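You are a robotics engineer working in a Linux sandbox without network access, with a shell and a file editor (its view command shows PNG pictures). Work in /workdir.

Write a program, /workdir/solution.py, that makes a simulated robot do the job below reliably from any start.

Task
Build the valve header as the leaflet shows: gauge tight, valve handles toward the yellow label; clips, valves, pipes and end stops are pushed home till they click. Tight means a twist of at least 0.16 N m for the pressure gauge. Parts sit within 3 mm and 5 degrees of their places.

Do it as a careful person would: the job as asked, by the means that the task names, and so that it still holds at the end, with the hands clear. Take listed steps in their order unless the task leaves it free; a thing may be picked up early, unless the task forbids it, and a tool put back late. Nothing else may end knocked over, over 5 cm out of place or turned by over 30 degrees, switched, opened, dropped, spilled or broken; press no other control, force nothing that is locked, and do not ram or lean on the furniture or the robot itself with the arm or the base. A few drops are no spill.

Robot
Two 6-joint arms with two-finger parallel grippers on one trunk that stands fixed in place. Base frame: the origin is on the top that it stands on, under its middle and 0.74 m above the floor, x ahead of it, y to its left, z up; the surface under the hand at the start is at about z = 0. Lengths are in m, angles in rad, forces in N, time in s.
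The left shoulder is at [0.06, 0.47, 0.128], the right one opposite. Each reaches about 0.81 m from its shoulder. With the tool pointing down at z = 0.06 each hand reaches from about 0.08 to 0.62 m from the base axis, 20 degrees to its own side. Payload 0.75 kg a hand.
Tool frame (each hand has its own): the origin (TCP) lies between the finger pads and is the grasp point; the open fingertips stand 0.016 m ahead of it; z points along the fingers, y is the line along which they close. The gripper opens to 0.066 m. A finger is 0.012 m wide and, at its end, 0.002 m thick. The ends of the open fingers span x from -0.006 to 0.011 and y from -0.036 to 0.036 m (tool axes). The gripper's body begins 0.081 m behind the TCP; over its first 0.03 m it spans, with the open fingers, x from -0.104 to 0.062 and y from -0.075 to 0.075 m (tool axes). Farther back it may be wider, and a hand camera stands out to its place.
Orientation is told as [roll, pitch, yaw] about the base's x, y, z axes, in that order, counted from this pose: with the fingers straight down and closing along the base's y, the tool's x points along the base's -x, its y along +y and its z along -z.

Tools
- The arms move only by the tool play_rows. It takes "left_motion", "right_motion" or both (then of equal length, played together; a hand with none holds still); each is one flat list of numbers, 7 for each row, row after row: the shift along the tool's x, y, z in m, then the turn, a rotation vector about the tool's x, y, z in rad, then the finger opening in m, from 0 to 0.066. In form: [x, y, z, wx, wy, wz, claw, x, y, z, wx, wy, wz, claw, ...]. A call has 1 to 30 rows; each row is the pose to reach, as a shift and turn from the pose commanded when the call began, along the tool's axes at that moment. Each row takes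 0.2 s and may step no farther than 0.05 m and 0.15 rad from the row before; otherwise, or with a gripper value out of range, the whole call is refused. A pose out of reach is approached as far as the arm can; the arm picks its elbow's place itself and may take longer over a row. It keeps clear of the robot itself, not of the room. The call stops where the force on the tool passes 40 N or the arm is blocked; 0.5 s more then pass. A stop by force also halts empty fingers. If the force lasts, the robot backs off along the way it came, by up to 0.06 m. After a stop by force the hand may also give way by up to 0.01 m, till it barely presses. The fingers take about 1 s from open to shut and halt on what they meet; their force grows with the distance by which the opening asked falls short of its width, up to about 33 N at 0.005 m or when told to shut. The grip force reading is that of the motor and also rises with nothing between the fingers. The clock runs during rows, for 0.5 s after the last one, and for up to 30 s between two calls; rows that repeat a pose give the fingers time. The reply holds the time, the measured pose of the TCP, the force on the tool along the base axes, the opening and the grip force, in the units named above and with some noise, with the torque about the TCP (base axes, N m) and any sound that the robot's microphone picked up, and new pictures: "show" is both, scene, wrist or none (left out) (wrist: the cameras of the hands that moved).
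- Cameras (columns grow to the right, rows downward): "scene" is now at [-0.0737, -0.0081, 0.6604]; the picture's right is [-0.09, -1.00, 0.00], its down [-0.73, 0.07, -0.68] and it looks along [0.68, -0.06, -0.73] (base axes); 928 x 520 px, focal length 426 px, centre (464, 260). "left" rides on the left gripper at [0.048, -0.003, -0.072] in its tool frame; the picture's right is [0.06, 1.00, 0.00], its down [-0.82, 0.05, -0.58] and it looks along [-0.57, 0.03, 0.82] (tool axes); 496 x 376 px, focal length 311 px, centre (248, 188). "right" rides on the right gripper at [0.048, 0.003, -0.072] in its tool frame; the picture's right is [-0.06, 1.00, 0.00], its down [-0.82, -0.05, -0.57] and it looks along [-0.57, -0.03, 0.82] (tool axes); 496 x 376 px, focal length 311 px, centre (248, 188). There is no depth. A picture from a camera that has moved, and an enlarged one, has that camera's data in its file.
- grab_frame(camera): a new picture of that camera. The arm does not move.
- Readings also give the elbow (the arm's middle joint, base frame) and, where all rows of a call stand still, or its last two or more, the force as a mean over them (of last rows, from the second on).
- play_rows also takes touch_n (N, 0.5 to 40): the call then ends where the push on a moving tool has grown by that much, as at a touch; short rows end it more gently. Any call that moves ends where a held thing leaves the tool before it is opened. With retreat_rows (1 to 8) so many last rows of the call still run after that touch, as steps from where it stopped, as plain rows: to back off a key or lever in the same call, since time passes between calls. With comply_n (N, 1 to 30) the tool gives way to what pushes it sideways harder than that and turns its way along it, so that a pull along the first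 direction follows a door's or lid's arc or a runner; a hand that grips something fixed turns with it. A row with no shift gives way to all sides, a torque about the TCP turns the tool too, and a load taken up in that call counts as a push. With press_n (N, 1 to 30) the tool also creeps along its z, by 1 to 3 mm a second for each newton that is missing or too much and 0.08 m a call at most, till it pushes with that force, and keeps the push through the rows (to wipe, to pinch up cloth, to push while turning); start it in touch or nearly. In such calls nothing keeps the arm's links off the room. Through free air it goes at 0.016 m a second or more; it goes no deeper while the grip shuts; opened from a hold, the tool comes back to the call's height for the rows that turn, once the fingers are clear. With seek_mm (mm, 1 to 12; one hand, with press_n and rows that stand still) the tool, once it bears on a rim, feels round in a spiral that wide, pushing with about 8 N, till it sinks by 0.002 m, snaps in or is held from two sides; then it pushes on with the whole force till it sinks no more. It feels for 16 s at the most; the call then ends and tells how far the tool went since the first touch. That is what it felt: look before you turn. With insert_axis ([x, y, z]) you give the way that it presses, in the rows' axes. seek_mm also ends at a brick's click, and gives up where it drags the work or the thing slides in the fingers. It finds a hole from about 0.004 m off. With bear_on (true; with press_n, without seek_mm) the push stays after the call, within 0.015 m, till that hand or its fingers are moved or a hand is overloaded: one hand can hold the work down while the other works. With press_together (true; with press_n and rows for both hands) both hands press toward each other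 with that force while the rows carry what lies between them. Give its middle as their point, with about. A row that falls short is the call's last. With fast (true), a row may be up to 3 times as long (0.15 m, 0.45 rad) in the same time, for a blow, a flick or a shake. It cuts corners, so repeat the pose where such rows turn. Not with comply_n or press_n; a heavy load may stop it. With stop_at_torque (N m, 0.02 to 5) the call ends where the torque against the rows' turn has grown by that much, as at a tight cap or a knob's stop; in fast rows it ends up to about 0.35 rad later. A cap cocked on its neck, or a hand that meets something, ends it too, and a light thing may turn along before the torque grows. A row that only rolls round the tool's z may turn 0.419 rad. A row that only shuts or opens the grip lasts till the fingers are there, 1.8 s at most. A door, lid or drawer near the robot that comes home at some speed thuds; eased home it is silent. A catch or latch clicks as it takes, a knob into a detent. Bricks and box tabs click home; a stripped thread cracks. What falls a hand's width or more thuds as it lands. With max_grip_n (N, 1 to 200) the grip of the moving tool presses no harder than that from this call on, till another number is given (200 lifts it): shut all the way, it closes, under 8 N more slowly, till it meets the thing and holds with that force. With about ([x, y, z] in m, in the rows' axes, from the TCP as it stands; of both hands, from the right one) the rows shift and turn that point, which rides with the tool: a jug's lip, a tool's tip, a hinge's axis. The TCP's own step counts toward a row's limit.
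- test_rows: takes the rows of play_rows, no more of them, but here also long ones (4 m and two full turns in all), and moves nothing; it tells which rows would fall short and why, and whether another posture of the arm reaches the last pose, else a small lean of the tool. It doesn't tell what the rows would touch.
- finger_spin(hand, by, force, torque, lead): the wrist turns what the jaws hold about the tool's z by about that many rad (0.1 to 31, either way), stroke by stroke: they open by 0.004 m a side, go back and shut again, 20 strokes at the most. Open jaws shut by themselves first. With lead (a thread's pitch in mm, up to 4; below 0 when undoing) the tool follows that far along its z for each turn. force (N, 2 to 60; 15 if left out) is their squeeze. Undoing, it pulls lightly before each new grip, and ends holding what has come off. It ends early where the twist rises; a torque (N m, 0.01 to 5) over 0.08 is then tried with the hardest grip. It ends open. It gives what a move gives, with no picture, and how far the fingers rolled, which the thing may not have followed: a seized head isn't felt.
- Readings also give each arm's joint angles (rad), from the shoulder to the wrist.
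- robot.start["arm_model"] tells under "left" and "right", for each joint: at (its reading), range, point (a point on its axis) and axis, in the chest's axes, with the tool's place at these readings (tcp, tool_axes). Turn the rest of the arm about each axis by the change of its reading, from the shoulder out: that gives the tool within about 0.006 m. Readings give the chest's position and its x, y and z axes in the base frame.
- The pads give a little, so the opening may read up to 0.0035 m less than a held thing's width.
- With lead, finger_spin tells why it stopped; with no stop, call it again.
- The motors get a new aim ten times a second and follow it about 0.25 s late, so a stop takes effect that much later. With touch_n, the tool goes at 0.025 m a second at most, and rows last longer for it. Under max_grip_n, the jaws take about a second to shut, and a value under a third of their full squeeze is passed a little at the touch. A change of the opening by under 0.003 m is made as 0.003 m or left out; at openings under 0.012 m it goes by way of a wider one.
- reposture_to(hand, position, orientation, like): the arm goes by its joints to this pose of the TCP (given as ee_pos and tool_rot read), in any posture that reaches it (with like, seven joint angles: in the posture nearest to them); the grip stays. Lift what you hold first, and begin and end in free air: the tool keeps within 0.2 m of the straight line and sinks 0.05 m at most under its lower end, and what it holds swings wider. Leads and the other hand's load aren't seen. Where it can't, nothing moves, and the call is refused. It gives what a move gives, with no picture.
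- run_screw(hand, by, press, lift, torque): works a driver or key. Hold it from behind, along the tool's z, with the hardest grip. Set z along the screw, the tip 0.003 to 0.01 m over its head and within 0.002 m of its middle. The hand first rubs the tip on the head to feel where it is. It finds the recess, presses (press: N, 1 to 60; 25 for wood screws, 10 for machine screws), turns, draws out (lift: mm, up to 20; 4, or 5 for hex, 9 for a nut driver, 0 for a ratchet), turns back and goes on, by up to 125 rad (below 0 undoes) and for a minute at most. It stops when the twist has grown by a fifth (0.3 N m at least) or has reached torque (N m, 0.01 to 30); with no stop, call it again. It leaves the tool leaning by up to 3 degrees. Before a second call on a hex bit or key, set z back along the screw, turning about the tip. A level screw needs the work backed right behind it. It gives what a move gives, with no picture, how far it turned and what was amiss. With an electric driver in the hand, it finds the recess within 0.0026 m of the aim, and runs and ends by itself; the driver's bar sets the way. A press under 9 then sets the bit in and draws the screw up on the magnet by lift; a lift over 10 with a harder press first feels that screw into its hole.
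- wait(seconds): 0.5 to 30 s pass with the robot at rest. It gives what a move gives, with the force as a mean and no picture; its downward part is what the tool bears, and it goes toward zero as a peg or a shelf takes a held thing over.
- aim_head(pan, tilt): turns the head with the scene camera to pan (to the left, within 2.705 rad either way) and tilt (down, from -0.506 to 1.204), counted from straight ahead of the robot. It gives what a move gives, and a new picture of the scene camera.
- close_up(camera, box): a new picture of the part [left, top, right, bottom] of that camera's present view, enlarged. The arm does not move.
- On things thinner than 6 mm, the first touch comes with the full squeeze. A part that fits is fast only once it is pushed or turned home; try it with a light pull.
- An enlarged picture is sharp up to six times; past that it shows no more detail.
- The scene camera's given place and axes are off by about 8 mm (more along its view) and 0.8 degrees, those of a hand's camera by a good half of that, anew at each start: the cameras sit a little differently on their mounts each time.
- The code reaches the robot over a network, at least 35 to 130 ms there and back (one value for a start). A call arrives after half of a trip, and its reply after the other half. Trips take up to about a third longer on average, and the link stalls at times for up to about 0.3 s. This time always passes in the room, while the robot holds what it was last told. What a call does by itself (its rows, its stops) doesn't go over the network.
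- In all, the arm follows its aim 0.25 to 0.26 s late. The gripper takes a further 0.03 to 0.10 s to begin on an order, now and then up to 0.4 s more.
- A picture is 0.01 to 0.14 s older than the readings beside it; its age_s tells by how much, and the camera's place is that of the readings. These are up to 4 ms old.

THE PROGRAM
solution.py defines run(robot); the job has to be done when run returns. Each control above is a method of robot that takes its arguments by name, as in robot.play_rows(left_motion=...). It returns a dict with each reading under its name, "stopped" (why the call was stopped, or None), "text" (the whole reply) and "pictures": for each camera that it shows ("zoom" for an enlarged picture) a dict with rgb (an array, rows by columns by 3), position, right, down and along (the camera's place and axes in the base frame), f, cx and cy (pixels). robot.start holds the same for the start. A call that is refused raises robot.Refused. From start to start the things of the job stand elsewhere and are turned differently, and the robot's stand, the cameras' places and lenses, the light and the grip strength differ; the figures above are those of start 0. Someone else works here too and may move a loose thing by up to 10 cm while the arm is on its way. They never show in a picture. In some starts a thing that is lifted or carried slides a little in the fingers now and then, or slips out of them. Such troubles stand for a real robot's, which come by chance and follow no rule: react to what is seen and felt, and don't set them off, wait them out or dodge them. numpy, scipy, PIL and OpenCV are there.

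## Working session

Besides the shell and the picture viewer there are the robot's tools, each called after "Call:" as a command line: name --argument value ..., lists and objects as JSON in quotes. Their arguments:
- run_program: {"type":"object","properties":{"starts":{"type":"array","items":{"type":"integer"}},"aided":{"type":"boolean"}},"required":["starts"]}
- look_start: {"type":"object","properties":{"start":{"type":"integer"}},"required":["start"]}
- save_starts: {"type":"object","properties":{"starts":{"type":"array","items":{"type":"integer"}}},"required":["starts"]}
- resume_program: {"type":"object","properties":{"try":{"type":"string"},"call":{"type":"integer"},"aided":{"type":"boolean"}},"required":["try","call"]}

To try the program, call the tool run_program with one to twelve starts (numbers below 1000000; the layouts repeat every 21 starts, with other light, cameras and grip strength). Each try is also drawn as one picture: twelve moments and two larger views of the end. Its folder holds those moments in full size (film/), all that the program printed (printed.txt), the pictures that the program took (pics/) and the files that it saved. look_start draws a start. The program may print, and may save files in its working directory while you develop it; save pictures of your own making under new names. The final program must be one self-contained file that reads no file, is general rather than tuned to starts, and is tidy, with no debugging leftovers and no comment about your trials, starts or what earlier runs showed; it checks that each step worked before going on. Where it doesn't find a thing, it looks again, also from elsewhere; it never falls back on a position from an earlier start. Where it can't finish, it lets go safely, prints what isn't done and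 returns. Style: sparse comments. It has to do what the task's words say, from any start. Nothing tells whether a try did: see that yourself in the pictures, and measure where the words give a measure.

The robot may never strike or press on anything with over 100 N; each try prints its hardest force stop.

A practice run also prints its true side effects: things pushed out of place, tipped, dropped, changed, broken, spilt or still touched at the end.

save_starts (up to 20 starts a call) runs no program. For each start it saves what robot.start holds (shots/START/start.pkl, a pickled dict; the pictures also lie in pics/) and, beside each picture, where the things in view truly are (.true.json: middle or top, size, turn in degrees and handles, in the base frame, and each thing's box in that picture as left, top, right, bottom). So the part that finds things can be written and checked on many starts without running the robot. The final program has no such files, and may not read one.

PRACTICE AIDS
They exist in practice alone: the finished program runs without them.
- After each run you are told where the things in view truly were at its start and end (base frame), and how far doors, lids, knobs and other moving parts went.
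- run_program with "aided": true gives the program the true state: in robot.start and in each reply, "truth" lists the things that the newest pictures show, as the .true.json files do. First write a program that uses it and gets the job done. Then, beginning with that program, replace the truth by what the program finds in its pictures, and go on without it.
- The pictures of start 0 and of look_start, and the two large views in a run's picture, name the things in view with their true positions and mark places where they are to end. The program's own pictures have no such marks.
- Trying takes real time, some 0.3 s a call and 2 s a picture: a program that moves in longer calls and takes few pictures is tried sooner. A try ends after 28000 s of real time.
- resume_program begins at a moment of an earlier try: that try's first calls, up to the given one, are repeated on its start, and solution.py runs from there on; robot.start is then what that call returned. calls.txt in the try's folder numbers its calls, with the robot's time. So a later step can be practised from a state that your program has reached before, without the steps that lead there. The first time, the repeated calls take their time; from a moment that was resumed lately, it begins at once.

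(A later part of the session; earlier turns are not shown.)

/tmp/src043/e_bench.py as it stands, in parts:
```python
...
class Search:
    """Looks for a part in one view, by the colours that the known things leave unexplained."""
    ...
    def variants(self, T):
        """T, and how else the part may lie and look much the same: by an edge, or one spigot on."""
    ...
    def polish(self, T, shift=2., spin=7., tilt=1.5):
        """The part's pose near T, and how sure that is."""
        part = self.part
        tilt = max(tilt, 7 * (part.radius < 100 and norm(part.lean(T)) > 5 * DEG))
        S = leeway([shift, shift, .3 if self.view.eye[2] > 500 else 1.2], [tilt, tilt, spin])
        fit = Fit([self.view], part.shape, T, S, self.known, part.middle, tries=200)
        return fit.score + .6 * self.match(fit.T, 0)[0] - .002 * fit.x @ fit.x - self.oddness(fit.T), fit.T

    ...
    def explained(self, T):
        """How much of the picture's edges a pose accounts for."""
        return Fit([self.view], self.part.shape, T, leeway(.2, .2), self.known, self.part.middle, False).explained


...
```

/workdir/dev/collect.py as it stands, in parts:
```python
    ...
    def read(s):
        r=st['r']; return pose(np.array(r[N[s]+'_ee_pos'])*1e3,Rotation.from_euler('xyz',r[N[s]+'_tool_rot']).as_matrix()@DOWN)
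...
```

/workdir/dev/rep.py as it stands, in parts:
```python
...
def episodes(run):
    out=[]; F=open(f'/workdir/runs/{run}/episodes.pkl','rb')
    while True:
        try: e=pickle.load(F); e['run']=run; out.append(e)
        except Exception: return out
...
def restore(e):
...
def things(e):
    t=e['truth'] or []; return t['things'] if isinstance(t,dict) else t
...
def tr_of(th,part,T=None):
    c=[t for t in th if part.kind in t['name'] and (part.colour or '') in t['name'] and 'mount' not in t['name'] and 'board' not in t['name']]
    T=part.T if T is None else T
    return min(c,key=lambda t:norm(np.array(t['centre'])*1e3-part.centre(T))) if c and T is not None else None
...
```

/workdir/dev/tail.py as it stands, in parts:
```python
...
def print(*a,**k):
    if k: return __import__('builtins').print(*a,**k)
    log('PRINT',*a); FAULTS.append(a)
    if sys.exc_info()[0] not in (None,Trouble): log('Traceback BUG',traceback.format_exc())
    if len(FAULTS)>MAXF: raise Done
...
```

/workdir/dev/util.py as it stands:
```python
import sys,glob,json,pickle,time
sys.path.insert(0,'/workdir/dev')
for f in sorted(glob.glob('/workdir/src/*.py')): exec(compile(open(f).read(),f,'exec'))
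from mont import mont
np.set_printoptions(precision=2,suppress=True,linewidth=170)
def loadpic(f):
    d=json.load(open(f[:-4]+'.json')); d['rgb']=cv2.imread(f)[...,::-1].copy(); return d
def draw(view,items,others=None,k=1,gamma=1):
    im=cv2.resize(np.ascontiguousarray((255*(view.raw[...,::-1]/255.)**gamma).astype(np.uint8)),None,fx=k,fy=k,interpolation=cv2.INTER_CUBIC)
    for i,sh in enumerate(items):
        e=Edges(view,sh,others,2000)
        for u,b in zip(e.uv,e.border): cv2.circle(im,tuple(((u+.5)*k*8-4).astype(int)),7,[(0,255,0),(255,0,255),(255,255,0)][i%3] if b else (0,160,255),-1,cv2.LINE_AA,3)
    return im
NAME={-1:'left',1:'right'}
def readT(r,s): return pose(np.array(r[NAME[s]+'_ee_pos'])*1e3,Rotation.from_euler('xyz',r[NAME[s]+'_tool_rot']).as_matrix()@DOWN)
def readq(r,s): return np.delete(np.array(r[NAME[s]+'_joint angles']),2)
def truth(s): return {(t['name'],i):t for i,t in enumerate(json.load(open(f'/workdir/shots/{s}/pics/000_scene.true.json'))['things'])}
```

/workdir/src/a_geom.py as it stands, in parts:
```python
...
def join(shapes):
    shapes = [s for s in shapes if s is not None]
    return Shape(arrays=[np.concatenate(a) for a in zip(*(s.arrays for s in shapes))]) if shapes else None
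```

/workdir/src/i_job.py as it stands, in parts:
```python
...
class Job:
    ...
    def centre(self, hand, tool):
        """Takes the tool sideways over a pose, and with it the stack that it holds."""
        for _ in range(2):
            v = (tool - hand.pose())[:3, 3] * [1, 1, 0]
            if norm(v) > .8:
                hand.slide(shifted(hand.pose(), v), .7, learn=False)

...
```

View /workdir/view/m.png

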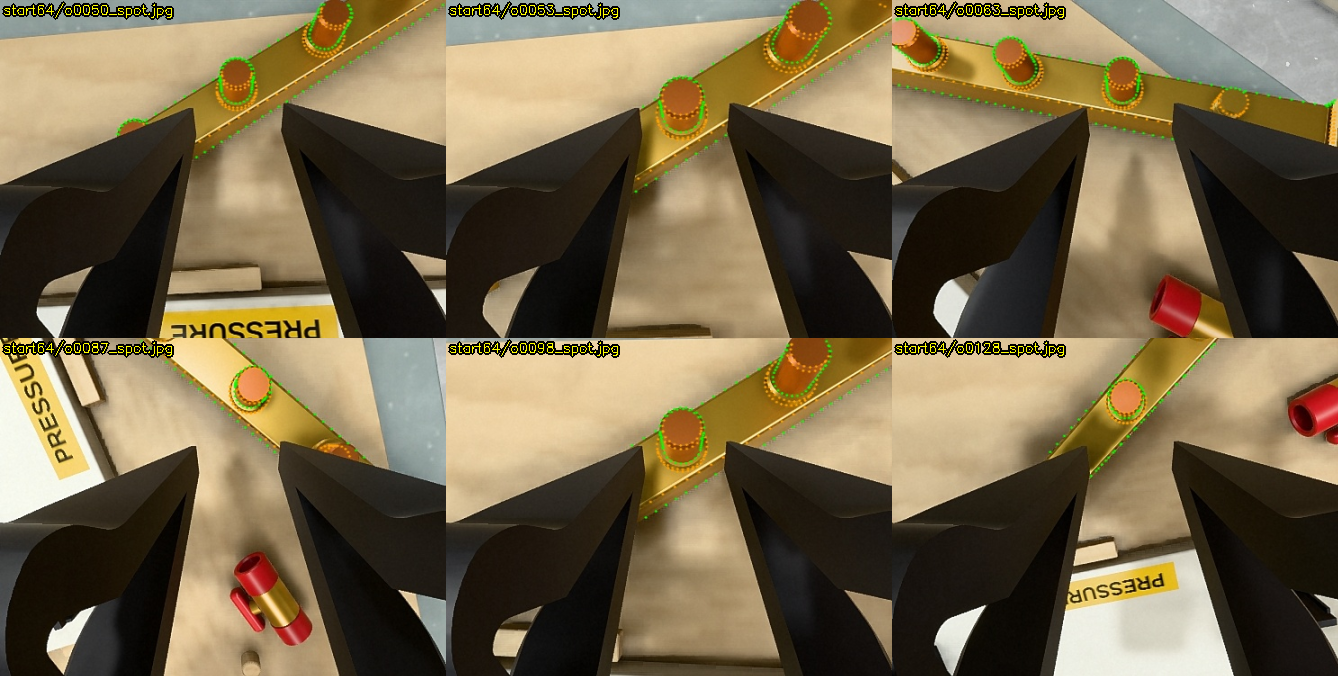

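```bash
cd /workdir; cat > /tmp/t1.py <<'E'
exec(open('/workdir/dev/rep.py').read())
for run in sys.argv[1:]:
  for e in episodes(run):
    if e['name']!='spot': continue
    job,a,k=restore(e)
    view,part,hidden,T,enough=a
    if part.kind!='header': continue
    s=Search(view,job.bench,part,hidden,part.centre(T))
    f=[s.polish(A,3) for A in s.variants(T)]
    t=tr_of(things(e),part,T)
    m=[sc+s.explained(A)/20 for sc,A in f]
    print(run[4:],e['n'],enough,' '.join('%.2f/%4.1f'%(sc,(mm-sc)*20) for (sc,A),mm in zip(f,m)),'lead %.2f'%(m[0]-max(m[1:])), t and np.round(np.array(t['centre'])*1e3-part.centre(T)))
E
(python3 /tmp/t1.py 046_start64 046_start75 046_start68 > /tmp/o1 &  python3 /tmp/t1.py 046_start67 046_start79 046_start78 046_start73 046_start77 > /tmp/o2; wait); cat /tmp/o1 /tmp/o2 | awk '{ if ($8<0.3) print }'
```

```text
start64 37 0.35 0.67/22.3 0.62/19.2 0.57/18.9 lead 0.21 [6. 4. 9.]
start64 50 0.75 0.67/18.0 0.55/16.1 0.64/17.8 lead 0.04 [6. 4. 9.]
start64 63 0.75 0.54/17.7 0.74/27.1 0.39/12.2 lead -0.66 [-21.  51.   9.]
start64 71 0.75 0.66/20.5 0.57/19.4 0.48/14.0 lead 0.15 [10.  3. 10.]
start64 95 0.75 0.72/20.5 0.51/15.9 0.67/17.2 lead 0.21 [10.  3.  8.]
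start64 108 0.75 0.64/15.9 0.79/17.5 0.59/14.3 lead -0.22 [-24.  50.  11.]
start64 116 0.75 0.71/19.0 0.54/17.0 0.66/17.9 lead 0.11 [ 6.  4. 10.]
start64 140 0.35 0.59/21.2 0.49/18.6 0.37/15.7 lead 0.23 [ 7.  5. 10.]
start64 159 0.35 0.67/13.8 0.56/11.1 0.49/12.9 lead 0.23 [-3. -0. 11.]
start75 68 0.35 0.68/17.9 0.60/16.4 0.51/13.1 lead 0.16 [ 7. -3. 12.]
start75 84 0.35 0.64/17.3 0.60/15.6 0.44/10.3 lead 0.13 [ 5. -3. 12.]
start75 113 0.35 0.64/12.2 0.56/10.9 0.51/12.1 lead 0.13 [-5. -8.  9.]
start68 37 0.35 0.70/14.5 0.67/13.7 0.61/12.6 lead 0.07 [ -2. -20.   9.]
start68 55 0.75 0.62/10.6 0.61/10.5 0.73/11.9 lead -0.17 [-1. 36.  9.]
start67 37 0.75 0.79/15.3 0.66/12.8 0.65/12.4 lead 0.26 [ 4. 14.  8.]
start67 40 0.35 0.76/19.5 0.68/17.0 0.65/15.0 lead 0.20 [ 3. 14.  8.]
start67 54 0.35 0.65/18.4 0.66/19.3 0.46/13.1 lead -0.06 [ 3. 14. 10.]
start67 67 0.35 0.68/21.1 0.55/17.7 0.61/18.3 lead 0.22 [ 6. 14. 10.]
start79 53 0.35 0.72/22.1 0.68/20.0 0.46/16.2 lead 0.14 [ 8. -6. 10.]
start79 65 0.75 0.73/18.4 0.58/16.8 0.65/14.6 lead 0.22 [ 7. -7. 11.]
start79 68 0.35 0.75/19.2 0.66/16.6 0.65/14.7 lead 0.21 [ 7. -6.  9.]
start78 39 0.35 0.64/18.4 0.60/17.8 0.44/13.7 lead 0.07 [ -8. -22.   9.]
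start78 53 0.75 0.70/20.2 0.46/16.9 0.61/16.5 lead 0.27 [ -7. -23.   9.]
start78 56 0.35 0.70/21.7 0.51/17.9 0.59/18.1 lead 0.29 [ -8. -24.   8.]
start78 70 0.75 0.64/19.1 0.46/14.0 0.58/14.7 lead 0.28 [ -4. -25.  10.]
start78 73 0.35 0.66/20.3 0.48/12.7 0.60/16.1 lead 0.27 [ -6. -23.   8.]
start73 38 0.35 0.72/16.8 0.67/15.3 0.60/12.8 lead 0.13 [ 1. -3.  9.]
start73 87 0.35 0.71/20.1 0.64/18.6 0.48/13.1 lead 0.14 [ 0. -2. 10.]
start77 34 0.75 0.67/16.8 0.53/13.7 0.51/13.2 lead 0.29 [  8. -11.   9.]
start77 37 0.35 0.61/20.4 0.58/20.2 0.38/14.2 lead 0.04 [  8. -11.  10.]
start77 52 0.35 0.57/12.3 0.40/10.6 0.56/11.2 lead 0.06 [  7. -10.  12.]
```

```bash
cd /workdir; grep -E "start64|start68|start75" /tmp/o1 | cut -c1-100
```

```text
start64 34 0.75 0.75/26.6 0.53/20.0 0.62/19.5 lead 0.49 [13.  4.  8.]
start64 37 0.35 0.67/22.3 0.62/19.2 0.57/18.9 lead 0.21 [6. 4. 9.]
start64 50 0.75 0.67/18.0 0.55/16.1 0.64/17.8 lead 0.04 [6. 4. 9.]
start64 53 0.35 0.60/11.5 0.49/ 4.7 0.61/11.8 lead -0.03 [6. 3. 9.]
start64 63 0.75 0.54/17.7 0.74/27.1 0.39/12.2 lead -0.66 [-21.  51.   9.]
start64 71 0.75 0.66/20.5 0.57/19.4 0.48/14.0 lead 0.15 [10.  3. 10.]
start64 74 0.35 0.53/14.5 0.49/14.2 0.34/ 9.9 lead 0.05 [7. 4. 9.]
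start64 87 0.75 0.47/ 9.9 0.41/ 8.5 0.36/ 1.7 lead 0.13 [17. 13.  6.]
start64 95 0.75 0.72/20.5 0.51/15.9 0.67/17.2 lead 0.21 [10.  3.  8.]
start64 98 0.35 0.60/12.4 0.42/ 9.7 0.62/12.7 lead -0.04 [ 6.  5. 10.]
start64 108 0.75 0.64/15.9 0.79/17.5 0.59/14.3 lead -0.22 [-24.  50.  11.]
start64 116 0.75 0.71/19.0 0.54/17.0 0.66/17.9 lead 0.11 [ 6.  4. 10.]
start64 119 0.35 0.60/12.2 0.46/ 4.4 0.61/12.4 lead -0.02 [ 6.  5. 10.]
start64 128 0.75 0.71/ 7.7 0.63/ 9.8 0.77/ 9.9 lead -0.17 [13.  2.  5.]
start64 137 0.75 0.65/23.2 0.45/16.5 0.46/14.4 lead 0.53 [10.  3.  8.]
start64 140 0.35 0.59/21.2 0.49/18.6 0.37/15.7 lead 0.23 [ 7.  5. 10.]
start64 156 0.75 0.71/12.8 0.58/ 7.9 0.48/10.3 lead 0.36 [-5.  2. 10.]
start64 159 0.35 0.67/13.8 0.56/11.1 0.49/12.9 lead 0.23 [-3. -0. 11.]
start75 33 0.75 0.72/14.2 0.47/ 7.5 0.59/10.1 lead 0.33 [ 9. -5.  9.]
start75 36 0.35 0.79/23.0 0.65/17.1 0.63/12.4 lead 0.44 [10. -6.  9.]
start75 49 0.75 0.59/ 9.8 0.60/ 9.8 0.40/ 5.1 lead -0.01 [ 8. -5. 12.]
start75 57 0.75 0.37/12.7 0.27/ 4.7 0.64/19.6 lead -0.62 [  1. -59.  12.]
start75 65 0.75 0.77/24.9 0.58/18.7 0.52/11.6 lead 0.50 [ 6. -3. 12.]
start75 68 0.35 0.68/17.9 0.60/16.4 0.51/13.1 lead 0.16 [ 7. -3. 12.]
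start75 81 0.75 0.75/23.5 0.48/16.9 0.42/10.5 lead 0.60 [ 4. -3. 13.]
start75 84 0.35 0.64/17.3 0.60/15.6 0.44/10.3 lead 0.13 [ 5. -3. 12.]
start75 101 0.75 0.67/15.1 0.66/17.2 0.45/ 6.3 lead -0.10 [-5. -4. 11.]
start75 110 0.75 0.67/ 8.8 0.55/ 8.3 0.48/ 7.0 lead 0.14 [-4. -9.  8.]
start75 113 0.35 0.64/12.2 0.56/10.9 0.51/12.1 lead 0.13 [-5. -8.  9.]
start68 34 0.75 0.69/12.6 0.49/ 6.5 0.52/10.5 lead 0.28 [  1. -20.   9.]
start68 37 0.35 0.70/14.5 0.67/13.7 0.61/12.6 lead 0.07 [ -2. -20.   9.]
start68 48 0.75 0.60/ 9.4 0.61/ 9.4 0.47/ 4.7 lead -0.01 [ -2. -20.   9.]
start68 55 0.75 0.62/10.6 0.61/10.5 0.73/11.9 lead -0.17 [-1. 36.  9.]
start68 61 0.75 0.70/12.2 0.51/ 7.9 0.56/ 9.1 lead 0.30 [  1. -20.  10.]
start68 64 0.35 0.68/14.7 0.51/ 9.1 0.59/12.2 lead 0.21 [ -1. -18.   8.]
start68 75 0.75 0.45/ 8.7 0.28/ 6.3 0.41/ 7.6 lead 0.10 [  2. -18.   9.]
start68 78 0.35 0.50/ 9.8 0.33/ 9.9 0.48/ 9.0 lead 0.06 [  0. -17.   9.]
```

```bash
cd /workdir; sed -n '/SAVED prep/,/PRINT/p' runs/046_start68/log.txt | cut -c1-200; sed -n '/SAVED prep/,/PRINT/p' runs/046_start78/log.txt | cut -c1-200;  python3 dev/mont.py view/m.png 3 0.9 runs/046_start68/o00{34,37,48}_spot.jpg runs/046_start78/o00{36,39,53}_spot.jpg; cat src/f_hand.py
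```

```text
[31] SAVED prep 31  t=60 real=105 robot=42
[31] plan header left w 15.8 firm False cost 9.7 z [ 1.8 -6.8 -7.1] at [574.1  60.8  30.3] [-56.  56.   0.] 8s
[33]   locate left 0.31 n79 [ 1.7  0.3 -0.4][-0.  -0.3  0.3]
[34]   spot header [ 2.9  0.3 -0.6][-0.2 -0.7  0.1]
[35]     slide [-1.6  0.4 -0.4][0.1 0.1 0.1] F [-1.   0.4 -0.5] load 0.0
[36]   locate left 0.24 n53 [ 0.2 -0.2 -0.6][-0.1 -0.1 -0.1]
[37]   spot header [-0.3 -0.2 -0. ][-0.1 -0.  -0.1]
[38]     slide [ 0.3 -0.4 -0.9][-0.1  0.1  0.1] F [ 8.8 -6.1 -0.6] load 0.0
[39]     jaws 0 -> 19.8 32.8
[39] PRINT header: the grip on the header missed
[32] SAVED prep 32  t=61 real=102 robot=41
[32] plan header left w 15.8 firm False cost 13.0 z [ 6.7 -1.8 -7.2] at [580.1  14.7  30.7] [-56.  56.   0.] 7s
[35]   locate left 0.26 n165 [ 1.4 -0.4 -1.1][-0.  -0.1 -0.5]
[36]   spot header [ 2.8 -1.2 -0.8][ 0.8 -0.8 -0.3]
[37]     slide [1.6 1.  0.1][-0.   0.1  0. ] F [ 2.9 -3.1  0.5] load 0.0
[38]   locate left 0.26 n51 [-1.8  0.6 -1.6][ 0.  -0.1  0.1]
[39]   spot header [-0.9  0.2 -0.3][-0.3  0.6 -0.3]
[40]     slide [-1.9  0.1  1.6][-0.2 -0.3 -0.1] F [ 5.1 -6.1  0.5] load 0.0
[41]     slide [-1.9  1.  -1.1][0.2 0.3 0.2] F [-4.   5.5  0.4] load 0.0
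[42]     jaws 0 -> 20.0 31.7
[42] PRINT header: the grip on the header missed


# ---------------------------------------------------------------- one arm

SAG = np.array([0, 45, 23, 90, 60, 0]) * 1e-3
PLAY = np.array([5, 7, 7, 2.5, 2.6, 8]) * 1e-3
RUB = np.array([0, .26, .25, 0, 0, 0])
STIFFNESS = np.array([150, 195, 215, 50, 70, 15]) * 1e3
HEAVY = 3.
WRIST_DRAG, TIGHT = .16, .42
MIDDLE = np.array([425., 0, 14])


class Trouble(Exception):
    """A step went wrong and has to be looked at anew."""


def park_pose(side):
    return pose([350, -540 * side, 270], DOWN)


class Hand:
    """One arm. Joint angles are as read, poses are true ones, by what the hand camera has shown."""

    def __init__(self, robot, side):
        self.robot, self.side = robot, side
        self.name = 'left' if side == LEFT else 'right'
        self.take(robot.start)
        self.aim, self.opening = self.read, OPEN
        self.lens, self.gain = lens(side), 1.
        self.trim = np.zeros((2, 6))
        self.held, self.grip, self.span, self.firm, self.load = None, None, 0., False, 0.
        self.heard, self.astray, self.strength = '', False, 558.
        # joint offsets, the bench's shift and turn, and what is left at the tool
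        self.error = np.zeros(16)
        self.doubt = np.diag(np.r_[[2 * DEG] * 6, 8, 8, 5, .5 * DEG, [1] * 3, [.35 * DEG] * 3] ** 2)
        self.seen_at = self.q

    def take(self, reply):
        get = lambda key: np.array(reply[f'{self.name}_{key}'], float)
        self.read = pose(get('ee_pos') * 1e3, Rotation.from_euler('xyz', get('tool_rot')).as_matrix() @ DOWN)
        self.q = inverse(self.side, self.read)[0]
        self.width, self.force, self.torque = float(get('width')) * 1e3, get('force'), get('torque')
        self.reply = reply

    def frames(self, error):
        return shifted(turn(error[9] * Z, MIDDLE), error[6:9]), pose(error[10:13], rot(error[13:]))

    def pose(self, q=None, error=None):
        error = self.error if error is None else error
        world, tool = self.frames(error)
        return world @ forward(self.side, (self.q if q is None else q) + error[:6]) @ tool

    def solve(self, T):
        """Joint angles for tool poses, and the room that is left to the limits (below 0 is out of reach)."""
        world, tool = self.frames(self.error)
        q, short = inverse(self.side, inv(world) @ T @ inv(tool))
        q = q - self.error[:6]
        q[..., 3::2] = (q[..., 3::2] + PI) % (2 * PI) - PI
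        return q, np.minimum(q - LOW, HIGH - q).min(-1) - short / 100

    def points(self, q, opening):
        return apply(self.frames(self.error)[0], arm_points(self.side, q + self.error[:6], opening))

    def shape(self, T=None):
        T = self.pose() if T is None else T
        _, wrist, elbow = links(self.side, self.q + self.error[:6])
        arm = [rod(32, -20, norm(b - a), BLACK, a, unit(b - a)) for a, b in ((wrist, elbow), (elbow, shoulder(self.side)))]
        return (finger_shape(self.width) + GRIPPER).at(T) + Shape(arm)

    def strain(self, q):
        """The mean lever with which the arm and a heavy load weigh on the shoulder."""
        T, wrist, _ = links(self.side, q + self.error[:6])
        return (stretch(self.side, T[..., :3, 3]) + 2 * stretch(self.side, wrist)) / 3

    def slope(self, q):
        T = self.pose(q)
        return np.array([np.r_[gap(T, self.pose(q, self.error + e))] for e in 1e-5 * np.eye(16)]).T * 1e5

    def leeway(self):
        """How far the tool may be from where it is thought to be, after the way since the last look."""
        fade = np.exp(-norm(self.q - self.seen_at) / 1.5)
        self.seen_at = self.q
        self.error[10:] *= fade
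        keep = np.r_[np.ones(10), np.full(6, fade)]
        self.doubt = self.doubt * np.outer(keep, keep) + np.diag((1 - keep ** 2) * np.r_[np.zeros(10), [1] * 3, [.35 * DEG] * 3] ** 2)
        H = self.slope(self.q)
        return np.linalg.cholesky(H @ self.doubt @ H.T + np.diag([.5] * 3 + [.2 * DEG] * 3) ** 2)

    def correct(self, T, cov):
        for _ in range(2):
            H = self.slope(self.q)
            K = self.doubt @ H.T @ np.linalg.inv(H @ self.doubt @ H.T + cov)
            if _ == 0:
                before = self.error
            self.error = before + K @ (np.r_[gap(self.pose(), T)] + H @ (self.error - before))
        self.doubt = self.doubt - K @ H @ self.doubt

    def command(self, q, way, force):
        """What to ask of the soft joints so that they come to q, going this way and exerting this force."""
        T = forward(self.side, q[:, None] + 1e-4 * np.eye(7, 6, -1))
        tip, body = T[..., :3, 3], T[..., 2, 3] - 100 * T[..., 2, 2]
        lever = (body[:, :1] - body[:, 1:]) * 10
        torque = np.einsum('nji,ni->nj', (tip[:, 1:] - tip[:, :1]) * 1e4, np.broadcast_to(force + self.load * Z, (len(q), 3)))
        trim = self.trim.mean(0) + way * (self.trim[1] - self.trim[0]) / 2
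        twist = torque / STIFFNESS - SAG * lever
        return q + twist + way * (PLAY + RUB * np.abs(twist)) + trim

    def send(self, aims, opening=None, **options):
        """Plays commanded poses; tells why the robot stopped, if it did."""
        self.opening = self.opening if opening is None else float(np.clip(opening, 0, OPEN))
        rows, last = [], self.aim
        for T in aims:
            v, w = gap(last, T)
            n = int(max(norm(v) / 48, norm(w) / .145)) + 1
            rows += [blend(last, T, i / n) for i in range(1, n)] + [T]
            last = T
        for i in range(0, len(rows), 30):
            steps = [inv(self.aim) @ T for T in rows[i:i + 30]]
            motion = [float(v) for D in steps for v in (*D[:3, 3] / 1e3, *rotvec(D), self.opening / 1e3)]
            reply = self.robot.play_rows(**{self.name + '_motion': motion}, **options)
            self.take(reply)
            self.heard += str(reply.get('heard', ''))
            self.aim = rows[i:i + 30][-1]
            why = reply['stopped'] or next((key for key in reply if 'out of reach' in key), None)
            if why:
                if 'left the tool' in why:
                    self.lose()
                self.aim, self.astray = self.pushing(0), True
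                return why

    def follow(self, path, opening=None, learn=True, **options):
        """Goes along joint angles and leaves the joints at rest in the middle of their friction."""
        path = np.array(path)
        steps = np.diff(np.vstack([self.q, path]), axis=0)
        way = np.zeros_like(steps)
        for i, step in enumerate(steps):
            way[i] = np.where(np.abs(step) > 2e-4, np.sign(step), way[i - 1])
        moved = np.abs(path - self.q).max(0) > 4e-4
        way *= moved
        self.trim *= np.exp(-np.abs(steps).sum(0).max() / 2)
        rows = np.vstack([path, path[-1], path[-1]]), np.vstack([way, way[-1], 0 * way[-1]])
        why = self.send(forward(self.side, self.command(*rows, np.zeros(3))), opening, **options)
        if why:
            raise Trouble(why)
        if learn:
            miss = np.clip(path[-1] - self.q, -.012, .012) * moved
            self.trim += miss * np.where(way[-1] == np.array([[-1], [1]]), .6, .3)

    def straight(self, T, step):
        """Joint angles along the straight line to a pose, or None."""
        start = self.pose()
        v, w = gap(start, T)
        n = int(max(norm(v) / step, norm(w) * 250 / step)) + 1
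        q, room = self.solve(np.array([blend(start, T, i / n) for i in range(n + 1)]))
        if room.min() > min(room[0], 0) - .05 and np.abs(np.diff(q, axis=0)).max() < 1:
            return q[1:]

    def can_slide(self, T):
        return self.straight(T, 10) is not None

    def slide(self, T, step, **options):
        path = self.straight(T, step)
        if path is None:
            raise Trouble('out of reach')
        self.follow(path, **options)

    def reach(self, T, step, within=1.5):
        """Slides to a pose, and once more if the joints came to rest beside it; tells how far off they are."""
        for _ in range(2):
            self.slide(T, step)
            off = norm((T - self.pose())[:3, 3])
            if off < within:
                break
        return off

    def pushing(self, force):
        """The command with which the arm, where it stands, pushes straight down with a force."""
        lever = jacobian(self.side, self.q)[2]
        way = -np.sign(lever * force) * (np.abs(lever) > 30)
        return forward(self.side, self.command(self.q[None], way, -force * Z)[0])

    def bear(self, force):
        return self.send([self.pushing(force)] * 2)

    def tap(self, T, top, soft):
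        """Goes up to a height, over a pose and slowly down; the last soft mm so as to push nothing aside."""
        here = self.pose()
        up = [shifted(here, (top - here[2, 3]) * s * Z) for s in (.5, 1)]
        down = [shifted(T, z * Z) for z in np.linspace(top - T[2, 3], soft, int((top - T[2, 3] - soft) / 1.5) + 2)]
        path = self.solve(np.array(up + down[:1] + down))[0]
        lever = jacobian(self.side, path[-1])[2]
        give = lever / STIFFNESS / (lever @ (lever / STIFFNESS))
        self.follow(np.vstack([path, path[-1] - np.outer(np.arange(1.5, soft + 1, 1.5), give)]), learn=False)

    def wriggle(self, T, about):
        """Turns the tool to and fro about an upright line while it sways a little along y."""
        poses = [turn(3 * DEG * np.sin(3 * a) * Z, about) @ shifted(T, np.sin(a) * Y) for a in np.linspace(0, 2 * PI, 13)[1:]]
        self.follow(self.solve(np.array(poses))[0], learn=False)

    def twist(self, by):
        """Rolls the tool clockwise till it meets a firm twist; tells by how much the twist has grown."""
        felt = lambda: -self.torque @ self.read[:3, 2]
        self.send([self.aim @ turn(.1 * Z)])
        left = by - .1
        while left > .01:
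            step = min(left, .03 if felt() > WRIST_DRAG + .1 else .6)
            self.send([self.aim @ turn(step * s * Z) for s in np.linspace(0, 1, int(step / .11) + 2)[1:]], stop_at_torque=.45)
            left -= step
            if felt() > WRIST_DRAG + TIGHT:
                break
        return felt() - WRIST_DRAG

    def raised(self, q, by):
        """Joint angles with the tool higher by so much, and nearer to the shoulder if need be."""
        T = self.pose(q)
        for inward in (0, .3, .7, 1.2):
            up, room = self.solve(shifted(T, by * (Z + inward * unit((shoulder(self.side) - T[:3, 3]) * [1, 1, 0]))))
            if room > 0 and np.abs(up - q).max() < 1.2 and up[2] > (BENT if self.load > HEAVY else min(q[2] - .05, .8)):
                return up
        return q - np.array([0, by / 500, 0, 0, 0, 0])

    def rise(self, by):
        self.follow(np.linspace(self.q, self.raised(self.q, by), int(by / 5) + 2)[1:])

    def lift(self, height):
        """Goes up by so much; tells whether it got there."""
        T = shifted(self.pose(), height * Z)
        for _ in range(2):
            try:
                self.slide(T, 8) if self.can_slide(T) else self.rise(T[2, 3] - self.pose()[2, 3])
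            except Trouble:
                return False
            if self.pose()[2, 3] > T[2, 3] - 5:
                return True

    def jaws(self, opening, **options):
        why = self.send([self.aim] * 2, opening, **options)
        if why:
            raise Trouble(why)

    def parked(self):
        return norm((self.pose() - park_pose(self.side))[:3, 3]) < 60

    def lose(self):
        if self.held is not None:
            self.held.T = self.held.last = None
        self.held, self.load = None, 0.

    def rest_at(self, q):
        """Goes to joint angles that lie in free air, which also makes sure of the commanded pose."""
        self.trim[:] = 0
        q = self.command(q[None], 0, 0)[0]
        self.aim, self.astray = forward(self.side, q), False
        turns = Rotation.from_matrix(self.aim[:3, :3] @ DOWN).as_euler('xyz')
        self.take(self.robot.reposture_to(hand=self.name, position=list(self.aim[:3, 3] / 1e3), orientation=list(turns),
                                          like=list(np.insert(q, 2, 0))))

    def view(self, around=None, radius=0):
        """A picture by the hand camera, enlarged on a ball if one is given."""
        if around is None:
            picture = self.robot.grab_frame(camera=self.name)['pictures'][self.name]
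        else:
            picture = enlarge(self.robot, self.name, self.pose() @ self.lens, self.wide, around, radius, 3)
        view = View(picture, self.gain)
        self.q = inverse(self.side, view.told @ inv(lens(self.side)))[0]
        view.T = self.pose() @ self.lens
        return view


def enlarge(robot, camera, T, wide, around, radius, most):
    L = apply(inv(T), around)
    centre = wide.centre + wide.f * L[:2] / L[2]
    half = wide.size / 2 * np.clip(2 * radius * wide.f / L[2] / wide.size[1], 1 / most, 1)
    centre = np.clip(centre, half, wide.size - half)
    return robot.close_up(camera=camera, box=[int(round(v)) for v in np.r_[centre - half, centre + half]])['pictures']['zoom']
```

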